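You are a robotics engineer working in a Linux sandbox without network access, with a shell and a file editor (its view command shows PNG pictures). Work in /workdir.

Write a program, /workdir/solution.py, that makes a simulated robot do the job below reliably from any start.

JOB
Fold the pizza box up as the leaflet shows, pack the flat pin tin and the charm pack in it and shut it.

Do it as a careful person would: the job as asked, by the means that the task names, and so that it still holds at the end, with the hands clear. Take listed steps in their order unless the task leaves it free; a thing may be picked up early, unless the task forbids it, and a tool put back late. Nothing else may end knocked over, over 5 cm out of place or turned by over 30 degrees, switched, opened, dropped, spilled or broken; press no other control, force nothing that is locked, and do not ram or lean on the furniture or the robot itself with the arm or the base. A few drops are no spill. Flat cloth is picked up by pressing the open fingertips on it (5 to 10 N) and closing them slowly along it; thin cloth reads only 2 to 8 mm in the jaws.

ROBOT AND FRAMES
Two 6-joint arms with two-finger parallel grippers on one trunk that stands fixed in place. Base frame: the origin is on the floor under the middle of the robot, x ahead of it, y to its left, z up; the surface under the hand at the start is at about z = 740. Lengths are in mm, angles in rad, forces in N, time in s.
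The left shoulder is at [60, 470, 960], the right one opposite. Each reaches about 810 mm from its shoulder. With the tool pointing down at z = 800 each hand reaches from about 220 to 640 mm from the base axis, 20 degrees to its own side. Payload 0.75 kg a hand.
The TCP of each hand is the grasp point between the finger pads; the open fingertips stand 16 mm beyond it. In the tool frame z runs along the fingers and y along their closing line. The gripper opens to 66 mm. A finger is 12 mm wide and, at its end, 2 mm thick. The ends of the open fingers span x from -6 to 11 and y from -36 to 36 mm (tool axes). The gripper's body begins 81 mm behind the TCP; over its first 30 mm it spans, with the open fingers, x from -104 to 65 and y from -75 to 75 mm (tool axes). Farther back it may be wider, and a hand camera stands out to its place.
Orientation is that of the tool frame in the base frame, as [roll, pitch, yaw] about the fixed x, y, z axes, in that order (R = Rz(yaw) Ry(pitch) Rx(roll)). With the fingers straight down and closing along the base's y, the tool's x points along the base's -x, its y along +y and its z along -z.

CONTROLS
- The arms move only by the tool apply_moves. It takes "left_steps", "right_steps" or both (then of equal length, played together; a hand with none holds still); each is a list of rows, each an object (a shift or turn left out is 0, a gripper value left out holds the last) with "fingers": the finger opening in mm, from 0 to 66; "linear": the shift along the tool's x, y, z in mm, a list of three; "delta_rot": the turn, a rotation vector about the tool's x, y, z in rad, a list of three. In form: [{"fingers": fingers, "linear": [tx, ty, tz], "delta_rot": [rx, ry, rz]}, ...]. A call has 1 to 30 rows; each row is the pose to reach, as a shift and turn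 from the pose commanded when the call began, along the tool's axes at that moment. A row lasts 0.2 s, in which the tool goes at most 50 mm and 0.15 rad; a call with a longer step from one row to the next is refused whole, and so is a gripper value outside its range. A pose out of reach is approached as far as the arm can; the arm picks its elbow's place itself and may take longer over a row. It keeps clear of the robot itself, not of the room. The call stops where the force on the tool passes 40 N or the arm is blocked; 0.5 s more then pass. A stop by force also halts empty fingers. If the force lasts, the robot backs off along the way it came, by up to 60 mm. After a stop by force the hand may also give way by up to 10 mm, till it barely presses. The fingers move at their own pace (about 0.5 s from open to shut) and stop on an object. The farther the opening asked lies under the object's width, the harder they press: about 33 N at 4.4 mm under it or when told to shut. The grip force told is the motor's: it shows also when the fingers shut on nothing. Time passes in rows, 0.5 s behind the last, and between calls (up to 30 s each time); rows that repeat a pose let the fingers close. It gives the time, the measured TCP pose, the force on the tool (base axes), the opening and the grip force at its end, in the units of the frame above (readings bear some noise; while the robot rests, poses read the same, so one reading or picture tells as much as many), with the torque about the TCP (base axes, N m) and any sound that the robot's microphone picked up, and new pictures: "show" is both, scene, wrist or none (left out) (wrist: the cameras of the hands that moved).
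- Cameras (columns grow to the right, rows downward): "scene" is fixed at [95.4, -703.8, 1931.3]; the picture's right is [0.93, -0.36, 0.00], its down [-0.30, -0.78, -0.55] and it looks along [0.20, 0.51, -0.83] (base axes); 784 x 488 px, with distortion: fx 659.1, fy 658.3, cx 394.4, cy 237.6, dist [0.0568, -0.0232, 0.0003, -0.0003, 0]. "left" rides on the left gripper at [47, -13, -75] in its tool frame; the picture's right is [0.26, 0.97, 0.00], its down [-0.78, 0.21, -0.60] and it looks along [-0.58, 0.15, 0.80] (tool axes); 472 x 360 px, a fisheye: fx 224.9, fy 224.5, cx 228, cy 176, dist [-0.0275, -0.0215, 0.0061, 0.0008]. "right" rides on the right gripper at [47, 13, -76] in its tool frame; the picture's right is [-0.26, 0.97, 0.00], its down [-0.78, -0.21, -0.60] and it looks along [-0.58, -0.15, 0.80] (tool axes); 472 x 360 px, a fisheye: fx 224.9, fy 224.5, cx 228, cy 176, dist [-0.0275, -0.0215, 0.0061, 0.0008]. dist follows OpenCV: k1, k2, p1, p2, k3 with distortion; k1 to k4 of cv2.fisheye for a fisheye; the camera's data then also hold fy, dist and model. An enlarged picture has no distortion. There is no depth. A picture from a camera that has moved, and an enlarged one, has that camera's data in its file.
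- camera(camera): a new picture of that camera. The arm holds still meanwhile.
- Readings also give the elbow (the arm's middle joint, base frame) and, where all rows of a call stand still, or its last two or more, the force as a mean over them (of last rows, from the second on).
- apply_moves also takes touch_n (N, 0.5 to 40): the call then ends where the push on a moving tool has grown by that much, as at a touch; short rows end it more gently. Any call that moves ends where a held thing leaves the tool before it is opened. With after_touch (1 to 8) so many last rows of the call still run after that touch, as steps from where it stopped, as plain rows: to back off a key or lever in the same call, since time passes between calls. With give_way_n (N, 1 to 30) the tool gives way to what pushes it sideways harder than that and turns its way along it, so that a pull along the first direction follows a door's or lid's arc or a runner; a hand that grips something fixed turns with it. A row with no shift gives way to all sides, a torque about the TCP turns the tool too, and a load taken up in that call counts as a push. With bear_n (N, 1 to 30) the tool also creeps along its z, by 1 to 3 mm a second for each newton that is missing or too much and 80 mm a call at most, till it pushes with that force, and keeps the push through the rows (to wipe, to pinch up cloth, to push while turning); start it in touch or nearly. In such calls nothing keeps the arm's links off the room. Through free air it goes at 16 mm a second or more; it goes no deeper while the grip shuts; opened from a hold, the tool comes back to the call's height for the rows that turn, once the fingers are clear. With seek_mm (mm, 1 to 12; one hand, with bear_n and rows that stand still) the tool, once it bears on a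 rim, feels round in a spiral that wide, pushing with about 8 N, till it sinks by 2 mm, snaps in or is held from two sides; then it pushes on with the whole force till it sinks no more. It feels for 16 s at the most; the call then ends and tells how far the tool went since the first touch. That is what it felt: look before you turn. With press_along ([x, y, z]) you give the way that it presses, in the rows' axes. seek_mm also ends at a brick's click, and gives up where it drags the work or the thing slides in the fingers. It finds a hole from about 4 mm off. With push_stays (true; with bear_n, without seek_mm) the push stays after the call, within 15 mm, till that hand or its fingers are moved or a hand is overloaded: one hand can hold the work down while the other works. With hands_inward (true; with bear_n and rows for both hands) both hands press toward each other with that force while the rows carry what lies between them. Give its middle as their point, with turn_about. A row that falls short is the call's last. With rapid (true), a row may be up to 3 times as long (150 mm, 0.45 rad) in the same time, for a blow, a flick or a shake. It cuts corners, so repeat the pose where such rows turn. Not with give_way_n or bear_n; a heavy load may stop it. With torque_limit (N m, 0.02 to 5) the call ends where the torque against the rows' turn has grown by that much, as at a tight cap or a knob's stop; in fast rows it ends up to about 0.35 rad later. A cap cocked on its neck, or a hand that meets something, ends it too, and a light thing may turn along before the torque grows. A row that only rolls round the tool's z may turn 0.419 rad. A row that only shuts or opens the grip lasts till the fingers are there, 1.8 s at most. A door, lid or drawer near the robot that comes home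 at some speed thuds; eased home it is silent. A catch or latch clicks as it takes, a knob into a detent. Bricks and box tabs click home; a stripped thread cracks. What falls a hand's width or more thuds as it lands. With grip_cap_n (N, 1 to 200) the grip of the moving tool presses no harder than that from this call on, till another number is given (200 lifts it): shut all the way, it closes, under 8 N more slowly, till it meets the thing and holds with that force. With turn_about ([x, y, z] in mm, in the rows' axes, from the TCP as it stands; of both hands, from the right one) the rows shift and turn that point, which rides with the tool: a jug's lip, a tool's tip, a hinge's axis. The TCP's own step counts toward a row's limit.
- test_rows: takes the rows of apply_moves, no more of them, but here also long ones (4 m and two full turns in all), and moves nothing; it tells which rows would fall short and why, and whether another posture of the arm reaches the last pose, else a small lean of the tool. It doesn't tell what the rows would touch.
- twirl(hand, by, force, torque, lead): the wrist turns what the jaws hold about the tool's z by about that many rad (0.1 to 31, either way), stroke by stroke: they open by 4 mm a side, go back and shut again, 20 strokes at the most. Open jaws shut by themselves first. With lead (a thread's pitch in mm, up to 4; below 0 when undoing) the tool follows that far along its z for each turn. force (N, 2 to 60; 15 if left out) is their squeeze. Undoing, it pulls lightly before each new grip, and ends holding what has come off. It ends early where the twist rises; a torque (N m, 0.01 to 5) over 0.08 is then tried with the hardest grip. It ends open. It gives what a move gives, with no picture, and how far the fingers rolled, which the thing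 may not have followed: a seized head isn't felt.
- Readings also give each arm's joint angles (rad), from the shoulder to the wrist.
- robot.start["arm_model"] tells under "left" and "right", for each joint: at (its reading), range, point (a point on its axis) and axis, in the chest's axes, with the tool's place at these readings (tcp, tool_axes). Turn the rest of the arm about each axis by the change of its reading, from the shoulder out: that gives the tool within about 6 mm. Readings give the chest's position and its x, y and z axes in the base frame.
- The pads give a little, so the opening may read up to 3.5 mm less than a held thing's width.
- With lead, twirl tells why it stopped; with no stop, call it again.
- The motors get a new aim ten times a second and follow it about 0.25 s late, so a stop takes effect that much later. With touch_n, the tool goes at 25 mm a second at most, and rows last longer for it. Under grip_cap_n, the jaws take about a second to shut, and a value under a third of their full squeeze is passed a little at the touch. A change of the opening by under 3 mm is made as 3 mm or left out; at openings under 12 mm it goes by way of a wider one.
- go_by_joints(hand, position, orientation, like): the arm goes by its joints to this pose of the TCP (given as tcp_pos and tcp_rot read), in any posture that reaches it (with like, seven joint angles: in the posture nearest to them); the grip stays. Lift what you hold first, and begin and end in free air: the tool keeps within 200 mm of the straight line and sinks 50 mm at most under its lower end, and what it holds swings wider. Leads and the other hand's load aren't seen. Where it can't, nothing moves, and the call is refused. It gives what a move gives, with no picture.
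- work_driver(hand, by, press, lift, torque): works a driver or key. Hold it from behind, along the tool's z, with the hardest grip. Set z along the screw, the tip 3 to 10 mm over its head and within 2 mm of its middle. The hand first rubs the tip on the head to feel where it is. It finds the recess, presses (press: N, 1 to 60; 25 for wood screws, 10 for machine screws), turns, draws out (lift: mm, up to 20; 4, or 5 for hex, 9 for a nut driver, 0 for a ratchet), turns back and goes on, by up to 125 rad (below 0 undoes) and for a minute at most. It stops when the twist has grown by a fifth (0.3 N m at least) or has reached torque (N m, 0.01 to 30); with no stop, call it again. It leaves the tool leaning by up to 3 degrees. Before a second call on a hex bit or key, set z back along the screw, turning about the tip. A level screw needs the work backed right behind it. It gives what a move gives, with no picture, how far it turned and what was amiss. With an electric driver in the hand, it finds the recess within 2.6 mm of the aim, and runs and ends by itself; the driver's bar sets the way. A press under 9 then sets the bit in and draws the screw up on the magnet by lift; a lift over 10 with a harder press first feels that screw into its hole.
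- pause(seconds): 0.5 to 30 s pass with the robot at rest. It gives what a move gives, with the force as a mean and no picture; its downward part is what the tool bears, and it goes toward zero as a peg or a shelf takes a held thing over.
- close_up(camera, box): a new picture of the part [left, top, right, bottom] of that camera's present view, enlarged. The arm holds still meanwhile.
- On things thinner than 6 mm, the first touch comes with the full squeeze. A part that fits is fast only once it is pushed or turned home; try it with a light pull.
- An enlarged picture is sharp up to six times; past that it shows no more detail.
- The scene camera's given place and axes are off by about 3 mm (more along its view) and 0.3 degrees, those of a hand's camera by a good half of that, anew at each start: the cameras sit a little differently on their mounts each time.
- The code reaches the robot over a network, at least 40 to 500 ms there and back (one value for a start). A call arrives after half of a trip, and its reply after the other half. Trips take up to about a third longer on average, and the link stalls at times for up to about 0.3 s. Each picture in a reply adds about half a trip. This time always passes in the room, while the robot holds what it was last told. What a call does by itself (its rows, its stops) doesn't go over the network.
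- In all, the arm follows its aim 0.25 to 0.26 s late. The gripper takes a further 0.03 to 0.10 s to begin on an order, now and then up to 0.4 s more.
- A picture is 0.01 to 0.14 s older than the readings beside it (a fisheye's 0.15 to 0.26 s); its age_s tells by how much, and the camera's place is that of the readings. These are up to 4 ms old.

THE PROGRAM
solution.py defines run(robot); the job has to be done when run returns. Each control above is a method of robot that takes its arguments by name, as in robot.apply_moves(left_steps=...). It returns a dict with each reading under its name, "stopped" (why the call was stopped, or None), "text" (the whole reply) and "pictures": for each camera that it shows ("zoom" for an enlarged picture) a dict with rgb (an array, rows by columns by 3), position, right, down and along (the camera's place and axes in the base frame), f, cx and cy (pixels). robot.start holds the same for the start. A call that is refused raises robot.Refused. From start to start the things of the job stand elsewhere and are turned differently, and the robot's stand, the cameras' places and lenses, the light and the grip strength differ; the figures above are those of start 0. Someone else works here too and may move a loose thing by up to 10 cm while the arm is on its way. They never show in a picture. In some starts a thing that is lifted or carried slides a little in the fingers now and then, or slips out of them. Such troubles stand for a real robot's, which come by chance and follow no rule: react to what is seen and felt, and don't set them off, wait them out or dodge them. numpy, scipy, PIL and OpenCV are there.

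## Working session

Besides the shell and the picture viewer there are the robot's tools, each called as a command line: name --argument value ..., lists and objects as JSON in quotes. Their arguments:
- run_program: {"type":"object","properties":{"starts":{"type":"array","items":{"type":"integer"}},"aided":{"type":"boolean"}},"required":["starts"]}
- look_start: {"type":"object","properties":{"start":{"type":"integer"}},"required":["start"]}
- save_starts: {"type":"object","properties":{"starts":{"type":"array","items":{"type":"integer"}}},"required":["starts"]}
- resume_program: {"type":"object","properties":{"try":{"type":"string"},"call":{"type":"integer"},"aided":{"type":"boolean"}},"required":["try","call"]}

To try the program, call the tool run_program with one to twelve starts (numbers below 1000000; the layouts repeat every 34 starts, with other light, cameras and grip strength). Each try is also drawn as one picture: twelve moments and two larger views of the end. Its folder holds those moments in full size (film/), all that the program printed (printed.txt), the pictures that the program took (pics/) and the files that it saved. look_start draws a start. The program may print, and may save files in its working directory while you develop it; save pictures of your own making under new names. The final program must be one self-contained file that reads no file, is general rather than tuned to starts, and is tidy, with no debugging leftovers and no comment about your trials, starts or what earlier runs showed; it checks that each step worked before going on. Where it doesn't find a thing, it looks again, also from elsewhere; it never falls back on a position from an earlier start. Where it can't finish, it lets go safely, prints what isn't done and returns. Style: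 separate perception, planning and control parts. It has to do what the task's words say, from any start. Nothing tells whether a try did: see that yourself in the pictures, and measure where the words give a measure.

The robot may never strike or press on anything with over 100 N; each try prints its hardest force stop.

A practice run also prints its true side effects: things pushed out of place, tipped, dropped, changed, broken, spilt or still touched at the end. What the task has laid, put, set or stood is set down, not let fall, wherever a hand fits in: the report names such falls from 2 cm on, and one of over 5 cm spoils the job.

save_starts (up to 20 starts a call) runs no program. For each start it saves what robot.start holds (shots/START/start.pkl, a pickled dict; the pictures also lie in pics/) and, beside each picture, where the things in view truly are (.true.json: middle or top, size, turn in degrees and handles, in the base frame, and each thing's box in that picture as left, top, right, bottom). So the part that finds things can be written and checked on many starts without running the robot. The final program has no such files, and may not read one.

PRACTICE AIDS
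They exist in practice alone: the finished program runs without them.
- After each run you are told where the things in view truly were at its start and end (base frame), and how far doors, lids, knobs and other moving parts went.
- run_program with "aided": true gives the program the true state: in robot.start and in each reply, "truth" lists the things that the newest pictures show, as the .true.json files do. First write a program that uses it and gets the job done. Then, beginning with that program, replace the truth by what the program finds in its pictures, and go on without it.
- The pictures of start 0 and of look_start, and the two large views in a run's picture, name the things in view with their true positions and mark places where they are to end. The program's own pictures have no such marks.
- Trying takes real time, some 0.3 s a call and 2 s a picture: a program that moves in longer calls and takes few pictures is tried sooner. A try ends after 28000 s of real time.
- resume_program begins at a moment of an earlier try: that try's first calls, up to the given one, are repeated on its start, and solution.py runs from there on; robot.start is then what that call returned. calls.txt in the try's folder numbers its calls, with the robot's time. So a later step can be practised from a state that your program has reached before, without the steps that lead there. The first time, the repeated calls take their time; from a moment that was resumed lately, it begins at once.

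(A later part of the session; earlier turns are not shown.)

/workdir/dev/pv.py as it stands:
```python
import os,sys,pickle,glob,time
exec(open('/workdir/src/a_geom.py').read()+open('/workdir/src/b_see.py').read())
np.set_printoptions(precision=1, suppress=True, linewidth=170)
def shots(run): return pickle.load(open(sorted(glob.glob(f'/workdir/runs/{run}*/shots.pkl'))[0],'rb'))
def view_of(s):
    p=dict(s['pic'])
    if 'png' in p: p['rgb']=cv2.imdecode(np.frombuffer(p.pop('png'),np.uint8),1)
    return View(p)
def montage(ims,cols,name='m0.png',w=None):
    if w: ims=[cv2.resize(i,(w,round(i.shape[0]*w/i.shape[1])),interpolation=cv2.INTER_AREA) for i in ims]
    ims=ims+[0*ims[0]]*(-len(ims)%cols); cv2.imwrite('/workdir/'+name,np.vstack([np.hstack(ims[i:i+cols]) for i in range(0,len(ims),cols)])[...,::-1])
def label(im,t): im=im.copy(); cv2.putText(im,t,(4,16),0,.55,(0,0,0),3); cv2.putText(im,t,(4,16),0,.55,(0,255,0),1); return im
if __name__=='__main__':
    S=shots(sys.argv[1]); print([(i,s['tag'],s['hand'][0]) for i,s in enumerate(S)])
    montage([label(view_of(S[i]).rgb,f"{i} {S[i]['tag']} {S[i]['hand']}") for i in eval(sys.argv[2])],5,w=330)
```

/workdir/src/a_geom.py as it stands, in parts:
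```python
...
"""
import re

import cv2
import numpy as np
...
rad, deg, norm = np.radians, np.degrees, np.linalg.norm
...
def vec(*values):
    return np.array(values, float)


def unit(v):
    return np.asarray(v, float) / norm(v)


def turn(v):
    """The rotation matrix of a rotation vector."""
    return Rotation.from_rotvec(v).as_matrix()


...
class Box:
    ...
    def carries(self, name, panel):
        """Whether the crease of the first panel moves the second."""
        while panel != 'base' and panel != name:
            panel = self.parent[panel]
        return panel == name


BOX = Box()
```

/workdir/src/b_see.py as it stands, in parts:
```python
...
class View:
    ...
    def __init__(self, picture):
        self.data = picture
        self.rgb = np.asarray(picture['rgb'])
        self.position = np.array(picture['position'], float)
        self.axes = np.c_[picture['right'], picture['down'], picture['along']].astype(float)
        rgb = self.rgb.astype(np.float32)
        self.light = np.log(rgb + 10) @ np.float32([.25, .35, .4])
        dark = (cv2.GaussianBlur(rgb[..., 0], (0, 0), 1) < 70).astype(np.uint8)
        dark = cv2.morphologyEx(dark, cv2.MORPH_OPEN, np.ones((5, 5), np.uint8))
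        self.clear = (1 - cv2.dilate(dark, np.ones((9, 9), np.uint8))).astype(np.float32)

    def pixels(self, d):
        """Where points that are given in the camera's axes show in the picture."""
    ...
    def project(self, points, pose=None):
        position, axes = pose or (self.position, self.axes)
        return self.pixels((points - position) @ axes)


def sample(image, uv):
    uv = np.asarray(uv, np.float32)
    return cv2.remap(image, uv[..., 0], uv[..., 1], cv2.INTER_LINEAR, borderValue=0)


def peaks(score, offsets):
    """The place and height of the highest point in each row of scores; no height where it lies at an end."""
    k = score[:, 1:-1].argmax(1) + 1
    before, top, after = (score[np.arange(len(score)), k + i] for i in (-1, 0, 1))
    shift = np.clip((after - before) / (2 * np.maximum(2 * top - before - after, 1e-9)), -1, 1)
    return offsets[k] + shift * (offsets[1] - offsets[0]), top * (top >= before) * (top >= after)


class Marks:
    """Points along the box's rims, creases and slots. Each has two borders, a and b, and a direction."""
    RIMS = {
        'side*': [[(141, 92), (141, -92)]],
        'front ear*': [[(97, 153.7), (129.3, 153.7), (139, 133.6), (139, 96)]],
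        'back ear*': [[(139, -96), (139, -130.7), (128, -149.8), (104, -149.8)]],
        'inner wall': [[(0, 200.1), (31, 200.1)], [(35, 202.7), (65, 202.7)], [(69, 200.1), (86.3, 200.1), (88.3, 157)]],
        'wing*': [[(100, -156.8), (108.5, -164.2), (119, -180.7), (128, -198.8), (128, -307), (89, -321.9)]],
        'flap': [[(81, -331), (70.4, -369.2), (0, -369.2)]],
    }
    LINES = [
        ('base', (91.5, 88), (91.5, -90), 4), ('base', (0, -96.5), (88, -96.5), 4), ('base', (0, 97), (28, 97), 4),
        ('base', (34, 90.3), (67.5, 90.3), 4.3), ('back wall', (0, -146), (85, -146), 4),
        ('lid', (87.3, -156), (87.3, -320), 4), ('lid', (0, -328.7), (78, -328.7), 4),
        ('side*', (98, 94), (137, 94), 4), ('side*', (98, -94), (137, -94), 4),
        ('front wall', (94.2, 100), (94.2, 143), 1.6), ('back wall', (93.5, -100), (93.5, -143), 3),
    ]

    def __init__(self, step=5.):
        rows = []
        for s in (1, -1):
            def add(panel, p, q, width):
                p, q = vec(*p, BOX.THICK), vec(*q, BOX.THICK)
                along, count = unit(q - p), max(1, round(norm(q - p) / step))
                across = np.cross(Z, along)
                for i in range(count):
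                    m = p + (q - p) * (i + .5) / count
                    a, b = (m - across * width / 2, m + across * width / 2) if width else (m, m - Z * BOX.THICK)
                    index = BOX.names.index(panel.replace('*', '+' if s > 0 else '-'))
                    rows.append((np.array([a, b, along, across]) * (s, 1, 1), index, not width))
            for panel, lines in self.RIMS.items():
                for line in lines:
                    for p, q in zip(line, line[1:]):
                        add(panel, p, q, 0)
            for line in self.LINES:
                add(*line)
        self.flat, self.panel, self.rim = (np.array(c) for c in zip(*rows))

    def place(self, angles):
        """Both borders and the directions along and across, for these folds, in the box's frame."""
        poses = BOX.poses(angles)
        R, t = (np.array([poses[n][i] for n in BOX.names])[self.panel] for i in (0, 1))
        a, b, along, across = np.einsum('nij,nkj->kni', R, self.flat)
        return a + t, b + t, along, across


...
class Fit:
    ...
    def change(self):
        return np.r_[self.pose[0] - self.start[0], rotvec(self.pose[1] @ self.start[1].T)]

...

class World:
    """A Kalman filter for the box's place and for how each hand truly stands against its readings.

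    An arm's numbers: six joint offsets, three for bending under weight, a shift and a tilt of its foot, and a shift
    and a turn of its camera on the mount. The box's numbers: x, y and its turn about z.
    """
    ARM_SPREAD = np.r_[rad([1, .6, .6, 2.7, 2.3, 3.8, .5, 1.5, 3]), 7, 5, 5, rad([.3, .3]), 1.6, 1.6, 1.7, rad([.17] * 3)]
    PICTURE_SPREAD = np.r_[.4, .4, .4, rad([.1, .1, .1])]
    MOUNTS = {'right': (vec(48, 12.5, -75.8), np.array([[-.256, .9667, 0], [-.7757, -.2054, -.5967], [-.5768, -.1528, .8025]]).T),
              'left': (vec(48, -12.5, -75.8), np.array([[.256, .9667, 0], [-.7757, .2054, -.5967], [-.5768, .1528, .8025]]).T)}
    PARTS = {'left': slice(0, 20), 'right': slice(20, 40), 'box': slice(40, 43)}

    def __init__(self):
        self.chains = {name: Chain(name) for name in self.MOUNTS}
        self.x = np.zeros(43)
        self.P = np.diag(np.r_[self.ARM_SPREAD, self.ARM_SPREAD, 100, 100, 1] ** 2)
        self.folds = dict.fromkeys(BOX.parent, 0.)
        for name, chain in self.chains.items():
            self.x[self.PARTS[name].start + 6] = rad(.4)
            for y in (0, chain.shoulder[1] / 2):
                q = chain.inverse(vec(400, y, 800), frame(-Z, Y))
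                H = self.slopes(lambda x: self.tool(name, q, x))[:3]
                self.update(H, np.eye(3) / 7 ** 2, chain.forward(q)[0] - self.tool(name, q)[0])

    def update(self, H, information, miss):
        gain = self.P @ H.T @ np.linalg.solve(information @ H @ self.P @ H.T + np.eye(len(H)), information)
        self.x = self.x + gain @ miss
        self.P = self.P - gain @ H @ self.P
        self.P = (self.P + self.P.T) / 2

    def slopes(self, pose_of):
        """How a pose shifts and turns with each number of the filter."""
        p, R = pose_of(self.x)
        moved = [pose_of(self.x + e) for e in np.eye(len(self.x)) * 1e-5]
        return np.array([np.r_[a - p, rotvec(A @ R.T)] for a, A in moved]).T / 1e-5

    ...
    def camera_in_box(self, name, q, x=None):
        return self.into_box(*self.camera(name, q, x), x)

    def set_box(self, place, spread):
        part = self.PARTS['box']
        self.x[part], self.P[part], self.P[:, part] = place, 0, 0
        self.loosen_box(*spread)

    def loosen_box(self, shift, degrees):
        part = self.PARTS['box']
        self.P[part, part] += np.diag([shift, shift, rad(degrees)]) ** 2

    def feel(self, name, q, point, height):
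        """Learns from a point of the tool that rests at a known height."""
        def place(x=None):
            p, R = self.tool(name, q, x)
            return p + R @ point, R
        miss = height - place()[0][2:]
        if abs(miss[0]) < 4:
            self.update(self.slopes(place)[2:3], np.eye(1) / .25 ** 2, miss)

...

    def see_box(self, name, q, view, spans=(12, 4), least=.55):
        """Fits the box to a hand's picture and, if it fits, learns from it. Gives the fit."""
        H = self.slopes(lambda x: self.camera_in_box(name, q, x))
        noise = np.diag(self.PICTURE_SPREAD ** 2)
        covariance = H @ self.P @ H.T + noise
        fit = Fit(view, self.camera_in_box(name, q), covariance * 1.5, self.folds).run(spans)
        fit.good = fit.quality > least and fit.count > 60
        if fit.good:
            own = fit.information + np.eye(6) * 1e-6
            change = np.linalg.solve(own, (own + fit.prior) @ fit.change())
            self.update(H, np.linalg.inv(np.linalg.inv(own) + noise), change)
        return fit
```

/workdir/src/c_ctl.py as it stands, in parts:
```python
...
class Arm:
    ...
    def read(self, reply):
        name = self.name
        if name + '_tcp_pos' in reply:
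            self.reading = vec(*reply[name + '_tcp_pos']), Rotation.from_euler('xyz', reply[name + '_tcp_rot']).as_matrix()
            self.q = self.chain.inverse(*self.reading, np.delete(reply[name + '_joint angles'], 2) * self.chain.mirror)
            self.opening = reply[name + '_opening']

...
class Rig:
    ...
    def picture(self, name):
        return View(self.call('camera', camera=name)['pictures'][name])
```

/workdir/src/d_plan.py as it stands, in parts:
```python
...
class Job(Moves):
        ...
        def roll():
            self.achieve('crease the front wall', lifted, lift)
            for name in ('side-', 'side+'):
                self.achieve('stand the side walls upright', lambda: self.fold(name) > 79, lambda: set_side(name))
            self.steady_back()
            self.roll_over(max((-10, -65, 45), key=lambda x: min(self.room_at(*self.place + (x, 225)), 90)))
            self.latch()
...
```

View /workdir/m0.png

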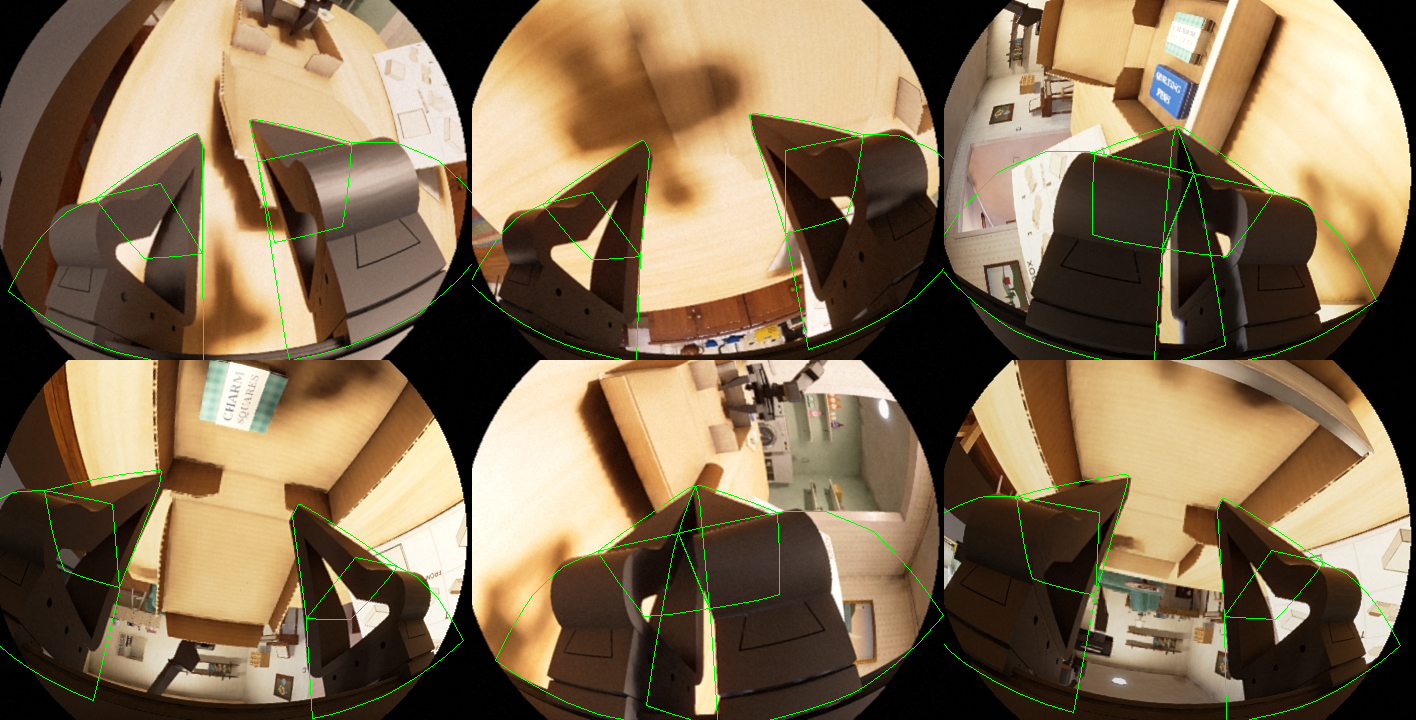

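```bash
cd /workdir && python3 - <<'E'
s=open('src/b_see.py').read()
s=s.replace("(0, 0), 1) < 70)","(0, 0), 1) < 50)")
s=s.replace('''        return self.pixels((points - position) @ axes)

''','''        return self.pixels((points - position) @ axes)

    def hide(self, corners, pose):
        """Leaves out a convex body."""
        edges = np.linspace(corners[:, None], corners[None], 6).reshape(-1, 3)
        outline = cv2.convexHull(np.int32(self.project(edges, pose)))
        cv2.fillConvexPoly(self.clear, outline, 0)
        cv2.polylines(self.clear, [outline], True, 0, 9)

''')
a=s.index("class Marks:"); b=s.index("class World:")
s=s[:a]+'''class Marks:
    """Points along the box's rims, lines and corners. Each has two borders, a and b, and a direction.

    The borders of a rim are those of the cut edge; a line is a slot or an open crease; a corner is a folded crease,
    with its inside and outside. Some marks are there only while a crease is open (-1) or folded (1).
    """
    RIM, LINE, CORNER = range(3)
    RIMS = [
        ('side*', [(141, 92), (141, -92)]),
        ('front ear*', [(97, 153.7), (129.3, 153.7), (139, 133.6), (139, 96)]),
        ('back ear*', [(139, -96), (139, -130.7), (128, -149.8), (104, -149.8)]),
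        ('inner wall', [(0, 200.1), (31, 200.1)]), ('inner wall', [(35, 202.7), (65, 202.7)]),
        ('inner wall', [(69, 200.1), (86.3, 200.1), (88.3, 157)]),
        ('wing*', [(100, -156.8), (108.5, -164.2), (119, -180.7), (128, -198.8), (128, -307), (89, -321.9)]),
        ('flap', [(81, -331), (70.4, -369.2), (0, -369.2)]),
        ('front wall', [(93.4, 143), (93.4, 100)], 'side*', 1), ('back wall', [(92, -100), (92, -143)], 'side*', 1),
    ]
    LINES = [
        ('base', [(91.5, 88), (91.5, -90)], 'side*', -1, 4), ('base', [(0, -96.5), (88, -96.5)], 'back wall', -1, 4),
        ('base', [(0, 97), (28, 97)], 'front wall', -1, 4), ('base', [(34, 90.3), (67.5, 90.3)], 'inner wall', -1, 4.3),
        ('back wall', [(0, -146), (85, -146)], 'lid', -1, 4), ('lid', [(87.3, -156), (87.3, -320)], 'wing*', -1, 4),
        ('lid', [(0, -328.7), (78, -328.7)], 'flap', -1, 4),
        ('side*', [(98, 94), (137, 94)], 'side*', -1, 4), ('side*', [(98, -94), (137, -94)], 'side*', -1, 4),
        ('front wall', [(94.2, 100), (94.2, 143)], 'side*', -1, 1.6), ('back wall', [(93.5, -100), (93.5, -143)], 'side*', -1, 3),
    ]
    CORNERS = [
        ('side*', [(91.5, 88), (91.5, -88)]), ('front ear*', [(97, 93.5), (137, 93.5)]), ('back ear*', [(137, -93.5), (97, -93.5)]),
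        ('front wall', [(0, 96.5), (90, 96.5)]), ('wall top', [(0, 145.5), (86, 145.5)]), ('inner wall', [(0, 152.5), (86, 152.5)]),
        ('back wall', [(90, -96.5), (0, -96.5)]), ('lid', [(85, -146), (0, -146)]), ('wing*', [(87.3, -156), (87.3, -320)]),
        ('flap', [(78, -328.7), (0, -328.7)]),
    ]

    def __init__(self):
        rows = []
        for kind, entries in enumerate((self.RIMS, self.LINES, [(name, line, name, 1) for name, line in self.CORNERS])):
            rows += [row for entry in entries for s in (1, -1) for row in self.lay_out(s, kind, *entry)]
        self.flat, self.kind, self.panel, self.crease, self.state = (np.array(c) for c in zip(*rows))
        self.carried = np.array([[BOX.carries(name, panel) for name in BOX.parent] for panel in BOX.names])[self.panel]

    @staticmethod
    def lay_out(s, kind, panel, line, crease='base', state=0, width=0., step=5.):
        panel, crease = (BOX.names.index(name.replace('*', '+' if s > 0 else '-')) for name in (panel, crease))
        for p, q in zip(line, line[1:]):
            p, q = vec(*p, BOX.THICK), vec(*q, BOX.THICK)
            along, count = unit(q - p), max(1, round(norm(q - p) / step))
            across = np.cross(Z, along)
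            for m in np.linspace(p, q, 2 * count + 1)[1::2]:
                a, b = (m - across * width / 2, m + across * width / 2) if width else (m, m - Z * BOX.THICK)
                yield np.array([a, b, along, across, Z]) * (s, 1, 1), kind, panel, crease, state

    @staticmethod
    def in_sight(points, eye, poses):
        """Which points no panel hides from the eye."""
        free, points = np.ones(len(points), bool), points + (eye - points) / norm(eye - points, axis=1)[:, None]
        for name, (R, t) in poses.items():
            e, p, corners = (eye - t) @ R, (points - t) @ R, BOX.outline[name]
            inward = (np.roll(corners, -1, 0) - corners)[:, ::-1] * (1, -1)
            for z in (.6, BOX.THICK - .6):
                share = (z - e[2]) / (p[:, 2] - e[2] + 1e-9)
                hit = e[:2] + share[:, None] * (p - e)[:, :2]
                inside = (hit @ inward.T > (corners * inward).sum(1) + .5 * norm(inward, axis=1)).all(1)
                free &= ~(inside & (share > 0) & (share < 1))
        return free

    def seen_from(self, eye, folds):
        """The marks that are in sight at these folds, in the box's frame, and how they move with each fold."""
        poses = BOX.poses(folds)
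        R, t = (np.array([poses[n][i] for n in BOX.names]) for i in (0, 1))
        a, b, along, across, up = np.einsum('nij,nkj->kni', R[self.panel], self.flat)
        a, b, fold = a + t[self.panel], b + t[self.panel], rad([folds.get(n, 0.) for n in BOX.names])[self.crease]
        middle, half, corner = (a + b) / 2, fold[:, None] / 2, (self.kind == self.CORNER)[:, None]
        inward = (up * np.cos(half) + across * np.sin(half)) * BOX.THICK / 2
        a, b = np.where(corner, middle + inward / np.cos(half), a), np.where(corner, middle - inward, b)
        there = self.state * (fold - rad(30)) >= 0
        free = self.in_sight(np.r_[a, b], eye, poses).reshape(2, -1) & there
        lying = (up[:, 2] > .99) & (a[:, 2] < 8) & ~corner[:, 0]
        a, b, keep = np.where(free[0][:, None], a, b), np.where((free[1] | lying)[:, None], b, a), free.any(0)
        pivots, axes = (np.einsum('nij,nj->ni', R[1:], v) for v in (list(BOX.pivot.values()), np.cross(list(BOX.out.values()), Z)))
        motion = np.cross(axes, a[keep, None] - pivots - t[1:]) * self.carried[keep, :, None] * rad(1)
        return SimpleNamespace(motion=motion, **{k: v[keep] for k, v in dict(
            a=a, b=b, along=along, across=across, lying=lying, kind=self.kind, panel=self.panel).items()})


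MARKS = Marks()


class Fit:
    """Finds the place of a camera in the box's frame, and the box's folds, from the box's marks in its picture.

    A change is a shift of the camera, a turn about it and a change of each fold.
    """

    def __init__(self, view, pose, folds, covariance):
        self.view, self.start, self.prior = view, (pose, folds), np.linalg.inv(covariance)
        self.change, self.information = np.zeros(len(covariance)), np.zeros_like(covariance)
        self.hits, self.panels = np.zeros(0, bool), np.zeros(0, int)

    def measure(self, span):
        """For each mark: how well it fits at each offset across its line, its offset for each change, and its panel."""
        view, ((eye, axes), folds) = self.view, self.start
        pose = eye + self.change[:3], turn(self.change[3:6]) @ axes
        m = MARKS.seen_from(pose[0], {name: folds[name] + d for name, d in zip(BOX.parent, self.change[6:])})
        uv = view.project(m.a, pose)
        tangent = view.project(m.a + m.along, pose) - uv
        scale = norm(tangent, axis=1) + 1e-9
        normal = tangent[:, ::-1] * (1, -1) / scale[:, None]

        def offset(points):
            return ((view.project(points, pose) - uv) * normal).sum(1)
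        normal *= np.where(offset(m.a + m.across) < 0, -1, 1)[:, None]
        offsets = np.arange(-span - 8, span + 8.1, .5)
        light, clear = 0, (((m.a - pose[0]) @ pose[1][:, 2] > 20) & (scale > .25))[:, None]
        for k in range(-2, 3):
            grid = (uv + tangent * k)[:, None] + normal[:, None] * offsets[:, None]
            light, clear = light + sample(view.light, grid) / 5, clear * sample(view.clear, grid)
        slope = 2 * gaussian_filter1d(light, 1.6, axis=1, order=1)
        slope = np.float32(np.tanh((slope - gaussian_filter1d(slope, 8, axis=1)) / np.where(m.lying, .04, .08)[:, None]) * clear)
        rows, columns = np.mgrid[:len(uv), 16:len(offsets) - 16]

        def slope_at(shift):
            return sample(slope, np.dstack([columns + 2 * shift[:, None], rows]))
        width = offset(m.b)
        dark = np.where((m.kind == MARKS.RIM) & (width <= 0), 0, np.clip(width, 2, 8))
        first, second = (slope_at((np.maximum(width, 0) + k * dark) / 2) for k in (-1, 1))
        score = np.where((m.lying | (m.kind == MARKS.LINE))[:, None], np.where(dark[:, None] > 0, .7 * (second - first), first),
                         (np.abs(slope_at(0 * width)) + np.abs(slope_at(width))) / 2) * np.minimum(scale, 1)[:, None]
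        gradient = np.stack([offset(m.a + e * .1) * 10 for e in (X, Y, Z)], 1)
        jacobian = np.c_[-gradient, np.cross(gradient, m.a - pose[0]), np.einsum('nki,ni->nk', m.motion, gradient)]
        seen = clear[:, len(offsets) // 2] > .5 if span < 5 else np.abs(score).max(1) > 0
        self.debug = uv[seen], normal[seen], width[seen]
        return offsets[16:-16], score[seen], jacobian[seen], m.panel[seen]

    def search(self, span, rng):
        """Draws changes, keeps the best and draws again round them."""
        offsets, score, J, _ = self.measure(span)
        if len(J) < 20:
            return
        score, rows = np.maximum(score, 0) ** 1.5, np.arange(len(J))
        basis = np.linalg.cholesky(np.linalg.inv(self.prior / 2.5 + J.T @ J / len(J) * 12 / span ** 2))
        basis = basis @ np.linalg.svd(J @ basis, full_matrices=False)[2][:8].T
        mean, spread, J = np.zeros(8), np.eye(8), J @ basis
        for i in range(10):
            draws = mean + rng.standard_normal((600 if i else 5000, 8)) @ np.linalg.cholesky(spread).T
            draws[0] = mean
            soft = gaussian_filter1d(score, np.clip(np.sqrt(((J @ spread) * J).sum(1).mean()) / 2, .5, 4), axis=1)
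            soft[:, [0, -1]] = 0
            where = np.clip(np.rint((draws @ J.T + span) * 2), 0, len(offsets) - 1).astype(int)
            changes = self.change + draws @ basis.T
            best = draws[np.argsort(.4 * ((changes @ self.prior) * changes).sum(1) - soft[rows, where].sum(1))[:25]]
            mean = best.mean(0) if i else best[0]
            spread = .8 * (best - mean).T @ (best - mean) / len(best) + .2 * spread
        self.change = self.change + basis @ mean

    def refine(self):
        offsets, score, J, self.panels = self.measure(3)
        miss, height = peaks(score, offsets)
        weight = .25 * height * (height > .08) / (1 + (miss / .8) ** 2)
        self.information, self.hits = J.T @ (J * weight[:, None]), (height > .08) & (np.abs(miss) < 1)
        self.change = self.change + np.linalg.solve(self.information + self.prior, J.T @ (weight * miss) - self.prior @ self.change)

    def run(self, spans):
        rng = np.random.default_rng(0)
        for span in spans:
            self.search(span, rng)
        for _ in range(6):
            self.refine()
        return self


'''+s[b:]
s=s.replace("'box': slice(40, 43)}","'box': slice(40, 43), 'folds': slice(43, None)}")
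s=s.replace("""        self.x = np.zeros(43)
        self.P = np.diag(np.r_[self.ARM_SPREAD, self.ARM_SPREAD, 100, 100, 1] ** 2)
        self.folds = dict.fromkeys(BOX.parent, 0.)
""","""        self.P = np.diag(np.r_[self.ARM_SPREAD, self.ARM_SPREAD, 100, 100, 1, [.01] * len(BOX.parent)] ** 2)
        self.x = np.zeros(len(self.P))
""")
s=s.replace("""    def feel(self, name""","""    def folds(self):
        return dict(zip(BOX.parent, self.x[self.PARTS['folds']]))

    def set_folds(self, folds, spread):
        for name, fold in folds.items():
            i = self.PARTS['folds'].start + list(BOX.parent).index(name)
            self.x[i], self.P[i], self.P[:, i] = fold, 0, 0
            self.P[i, i] = spread ** 2

    def feel(self, name""")
a=s.index("    def see_box(")
s=s[:a]+'''    def hide_fingers(self, name, view, opening):
        for s in (1, -1):
            for part in (self.FINGER[:2], self.FINGER[1:]):
                corners = [(x, s * (y + opening / 2), z) for *ends, thick, z in part for x in ends for y in (0, thick)]
                view.hide(np.array(corners), self.MOUNTS[name])

    def see_box(self, name, q, view, spans=(12, 4), least=.55):
        """Fits the box to a hand's picture and, if it fits, learns from it. Gives the fit."""
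        H = np.r_[self.slopes(lambda x: self.camera_in_box(name, q, x)), np.eye(len(self.x))[self.PARTS['folds']]]
        noise = np.diag(np.r_[self.PICTURE_SPREAD, [.2] * len(BOX.parent)] ** 2)
        fit = Fit(view, self.camera_in_box(name, q), self.folds(), H @ self.P @ H.T + noise).run(spans)
        fit.good = len(fit.hits) > 60 and fit.hits.mean() > least
        if fit.good:
            own = fit.information + np.eye(len(H)) * 1e-6
            self.update(H, np.linalg.inv(np.linalg.inv(own) + noise), np.linalg.solve(own, (own + fit.prior) @ fit.change))
        return fit
'''
s=s.replace("    PARTS = {'left'","""    # Cuts through a finger: its ends along the tool's x, its thickness and the cut's place along z.
    FINGER = [(2, 9, 2.5, 16), (-11, 20, 23, -34), (-12, 21, 32, -39), (-14, 22, 34, -50), (-18, 24, 32, -72)]
    PARTS = {'left'""")
open('src/b_see.py','w').write(s)
s=open('src/a_geom.py').read()
s=s.replace("import re\n","import re\nfrom types import SimpleNamespace\n")
open('src/a_geom.py','w').write(s)
E
cat > dev/ev.py <<'E'
"""ev.py RUN[,RUN] SHOW : follow the shots of a run with the filter"""
exec(open('/workdir/dev/pv.py').read().split("if __name__")[0])
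def draw(v,fit,t):
    im=cv2.resize(v.rgb,None,fx=2,fy=2,interpolation=cv2.INTER_CUBIC)
    for p,n,w,h in zip(*fit.debug,fit.hits):
        for c in (p,p+n*w): cv2.circle(im,tuple(np.int32((c*2+.5)*16)),20,(0,200,0) if h else (255,0,255),-1,cv2.LINE_AA,4)
    return label(im,t)
def follow(S,show=(),verbose=True):
    w=World(); ims=[]; out=[]; bias=None; rng=np.random.default_rng(1)
    first=next(i for i,s in enumerate(S) if s['tag']!='cal'); s=S[first]
    w.x[:43]=s['x'][:43]; w.P[:43,:43]=s['P'][:43,:43]; w.set_box(s['pose'],(.4,.1)); w.set_folds({k:v for k,v in s['angles'].items() if abs(v)>.5},2); last=s
    for i,s in list(enumerate(S))[first:]:
        if s['tag'] in('find',) and not s['angles']['back wall']>10: continue
        v=view_of(s); w.hide_fingers(s['hand'],v,s['opening'])
        jump={k:a+rng.normal()*3 for k,a in s['angles'].items() if abs(a-last['angles'][k])>6}
        if s['tag']=='drag'==last['tag']: w.set_box(np.r_[s['x'][40:43]],(6,1.5))
        elif norm(s['pose'][:2]-last['pose'][:2])>14: w.set_box(s['pose']+rng.normal(size=3)*(4,4,.02),(6,1.5))
        elif s['expected'] or jump: w.loosen_box(3,1.2); w.P[43:,43:]+=np.diag([(1.5 if a>20 else .5)**2 for a in w.x[43:]])
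        else: w.loosen_box(1,.4); w.P[43:,43:]+=np.diag([(.7 if a>20 else .2)**2 for a in w.x[43:]])
        w.set_folds(jump,4); e0=w.x[40:43]-s['pose']; t=time.time()
        fit=w.see_box(s['hand'],s['q'],v,(20,6),.3); t=time.time()-t
        e=w.x[40:43]-s['pose']; sd=np.sqrt(np.diag(w.P)); last=s
        fe={k:(round(w.folds()[k]-a,1),round(sd[43+j],1)) for j,(k,a) in enumerate(s['angles'].items())}
        bad=' '.join(f'{k}:{v[0]}/{v[1]}' for k,v in fe.items() if abs(v[0])>3.5)
        if verbose: print(f"{i:2d} {s['tag'][:8]:8s}{s['hand'][0]} n{len(fit.hits):3d} q{fit.hits.mean():.2f} {e0*(1,1,57.3)}->{e*(1,1,57.3)} {bad}")
        out.append((s['tag'],s['hand'],len(fit.hits),fit.hits.mean(),e*(1,1,57.3),fe,t))
        if i in show: ims.append(draw(v,fit,f"{i} {s['tag']}"))
    return out,ims
if __name__=='__main__':
    out,ims=follow(shots(sys.argv[1]),eval(sys.argv[2]) if len(sys.argv)>2 else ())
    print('time',np.mean([o[-1] for o in out]))
    if ims: montage(ims,2,w=800)
E
python3 dev/ev.py 080 '(1,5,18,27,36,43)'
```

```text
 0 release r n191 q0.82 [0. 0. 0.]->[-0.1  1.2 -0.2] 
 1 hold    l n233 q0.82 [-0.1  1.2 -0.2]->[-0.3  0.8 -0.4] 
 2 tip_baser n266 q0.77 [-0.2  1.  -0.3]->[ 0.3  1.9 -0.2] 
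 3 release l n269 q0.79 [1.4 2.  0.2]->[ 0.7  0.3 -0. ] 
 4 hold    r n185 q0.76 [ 0.7  0.3 -0. ]->[-0.5  0.9 -0.1] 
 5 sweep   l n260 q0.75 [-1.1  0.4  0.1]->[ 0.4  1.1 -0.2] 
 6 sweep   l n260 q0.73 [ 1.8  0.1 -1. ]->[ 0.9  0.  -0.2] 
 7 roll_ovel n267 q0.65 [ 0.9  0.  -0.2]->[ 0.9 -1.   0. ] 
 8 latch   l n409 q0.68 [ 1.4 -3.  -0.4]->[ 1.2 -1.9 -0.2] front ear-:-5.4/2.2
 9 press_wal n409 q0.85 [ 1.1 -1.9 -0.2]->[-0.5  1.2 -0.2] front ear-:-4.6/1.3
10 press_wal n425 q0.81 [-2.1  2.3  0.4]->[-0.3 -0.1 -0.5] front ear-:-4.2/1.3 inner wall:5.6/4.0
11 press_wal n416 q0.85 [-0.3  0.1 -0.4]->[ 0.5 -0.6 -0.3] front ear-:-4.0/1.1 inner wall:5.4/4.1
12 press_wal n421 q0.81 [ 2.2 -2.9 -0.2]->[-0.1  0.2 -0.2] front ear-:-3.9/1.1
13 drag    r n408 q0.75 [ 0.1  0.4 -0.2]->[ 0.3  0.  -0. ] front ear-:-3.9/1.3
14 drag    r n424 q0.74 [ 1.4 -1.  -0.5]->[ 1.  -0.4 -0.1] front ear-:-3.9/1.3
15 hold    l n265 q0.84 [ 0.8 -0.5 -0. ]->[-0.  -0.3 -0.2] front ear-:-3.9/1.5
16 lift_edgr n156 q0.69 [-0.7  0.7 -0.1]->[-0.5  2.1  0.1] front ear-:-3.9/1.6
17 lift    r n161 q0.75 [-0.6  2.2  0.1]->[-1.   0.8 -0.2] front ear-:-3.9/2.2
18 twist   r n387 q0.47 [-1.   0.8 -0.2]->[-1.1  1.1 -0.1] front ear-:-3.9/2.3
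19 twist   r n332 q0.66 [-1.   1.1  0. ]->[-1.8  2.  -1. ] front ear-:-3.9/2.8
20 twist   r n290 q0.69 [-1.8  2.1 -1. ]->[-1.5  2.  -0.5] front ear-:-3.9/2.8
21 twist   r n344 q0.65 [-1.5  1.9 -0.6]->[ 0.5  0.5 -0. ] front ear-:-3.9/3.2
22 lift_edgr n146 q0.79 [ 0.5  0.5 -0. ]->[-1.6 -1.   0. ] front ear-:-3.9/3.3
23 lift    r n163 q0.45 [-1.6 -0.8  0. ]->[-0.4  2.8  0.2] front ear-:-3.9/3.6 lid:-4.1/0.9
24 twist   r n317 q0.41 [-0.4  2.9  0.2]->[-0.9  2.4 -0. ] front ear-:-3.9/3.7
25 twist   r n239 q0.67 [-1.1  2.3 -0.2]->[-2.3 -0.  -0.4] front ear-:-3.9/4.0
26 sweep   r n306 q0.69 [-2.3  0.1 -0.3]->[-0.5 -0.2 -0.2] front ear-:-3.9/4.0
27 sweep   r n282 q0.62 [2.5 0.8 2. ]->[-0.3 -0.6  0.1] front ear-:-3.9/4.3
28 sweep   r n433 q0.77 [-0.4 -0.5  0. ]->[ 0.4  1.3 -0.1] front ear-:-3.8/4.3
29 sweep   r n420 q0.73 [-3.1  0.8 -3.2]->[ 1.4  0.4 -0.2] front ear-:-3.8/4.6
30 hold    l n294 q0.91 [ 1.6 -0.2 -0.2]->[ 0.8  0.8 -0.2] front ear-:-3.9/4.6 front ear+:-7.3/1.4
31 raise_lir n332 q0.40 [ 0.8 -1.7 -0.3]->[-0.1 -1.4 -0.8] front ear-:-3.8/4.7 front ear+:-7.2/1.5
32 raise_lir n 41 q0.88 [-0.1 -1.5 -0.7]->[-0.1 -1.5 -0.7] front ear-:-3.8/4.9 front ear+:-7.2/2.1 lid:3.9/4.0
33 find    l n243 q0.76 [-0.1 -1.5 -0.7]->[ 0.8  1.4 -0.1] front ear-:-4.4/1.1 front ear+:-7.4/1.0
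34 find    l n243 q0.75 [ 0.8  1.4 -0.1]->[ 0.8  1.5 -0.1] front ear-:-4.4/0.9 front ear+:-7.5/0.8
35 find    l n  0 qnan [ 0.8  1.6 -0.1]->[ 0.8  1.6 -0.1] front ear-:-4.4/1.1 front ear+:-7.5/1.1
36 find    l n383 q0.84 [12.  -1.8 -2.9]->[ 2.  -0.8 -0.4] front ear+:-9.3/1.3 back ear-:3.9/2.1
37 find    l n385 q0.86 [ 2.  -0.8 -0.4]->[ 0.6 -0.6 -0.1] front ear+:-9.4/1.4 back ear-:4.1/1.6
38 find    l n387 q0.85 [ 0.6 -0.6 -0.1]->[ 0.3 -0.6 -0.1] front ear+:-9.4/1.6 back ear-:4.3/1.4
39 find    l n  0 qnan [ 0.3 -0.6 -0.1]->[ 0.3 -0.6 -0.1] front ear+:-9.4/1.7 back ear-:4.3/1.6
40 find    l n312 q0.81 [ 0.3 -0.6 -0.1]->[ 1.1 -1.2 -0.1] front ear+:-9.4/1.9 back ear-:4.3/1.7
41 lower_lil n348 q0.77 [ 1.1 -1.2 -0.1]->[-0.6  0.7 -0.6] front ear+:-9.6/1.9 back ear-:4.3/1.8
42 lower_lir n 54 q0.67 [-0.7  2.5 -0.7]->[-0.7  2.5 -0.7] front ear+:-9.6/2.1 back ear-:4.3/1.9
43 lower_lil n217 q0.68 [-0.2  2.6 -0.9]->[-1.1 -0.3 -0.2] front ear+:-9.2/2.2 back wall:3.8/1.8 lid:-5.4/2.2
44 tuck_flal n200 q0.86 [-0.5 -0.9 -0.3]->[-1.  -1.7  0.1] front ear+:-8.9/1.3
45 finish  l n313 q0.83 [-1.  -2.  -0.1]->[-0.7 -1.3 -0.1] front ear+:-8.8/1.5
time 0.24207857380742612/workdir/dev/ev.py:25: RuntimeWarning: Mean of empty slice.
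  if verbose: print(f"{i:2d} {s['tag'][:8]:8s}{s['hand'][0]} n{len(fit.hits):3d} q{fit.hits.mean():.2f} {e0*(1,1,57.3)}->{e*(1,1,57.3)} {bad}")
numpy/_core/_methods.py:144: RuntimeWarning: invalid value encountered in scalar divide
  ret = ret.dtype.type(ret / rcount)
/workdir/dev/ev.py:26: RuntimeWarning: Mean of empty slice.
  out.append((s['tag'],s['hand'],len(fit.hits),fit.hits.mean(),e*(1,1,57.3),fe,t))
```

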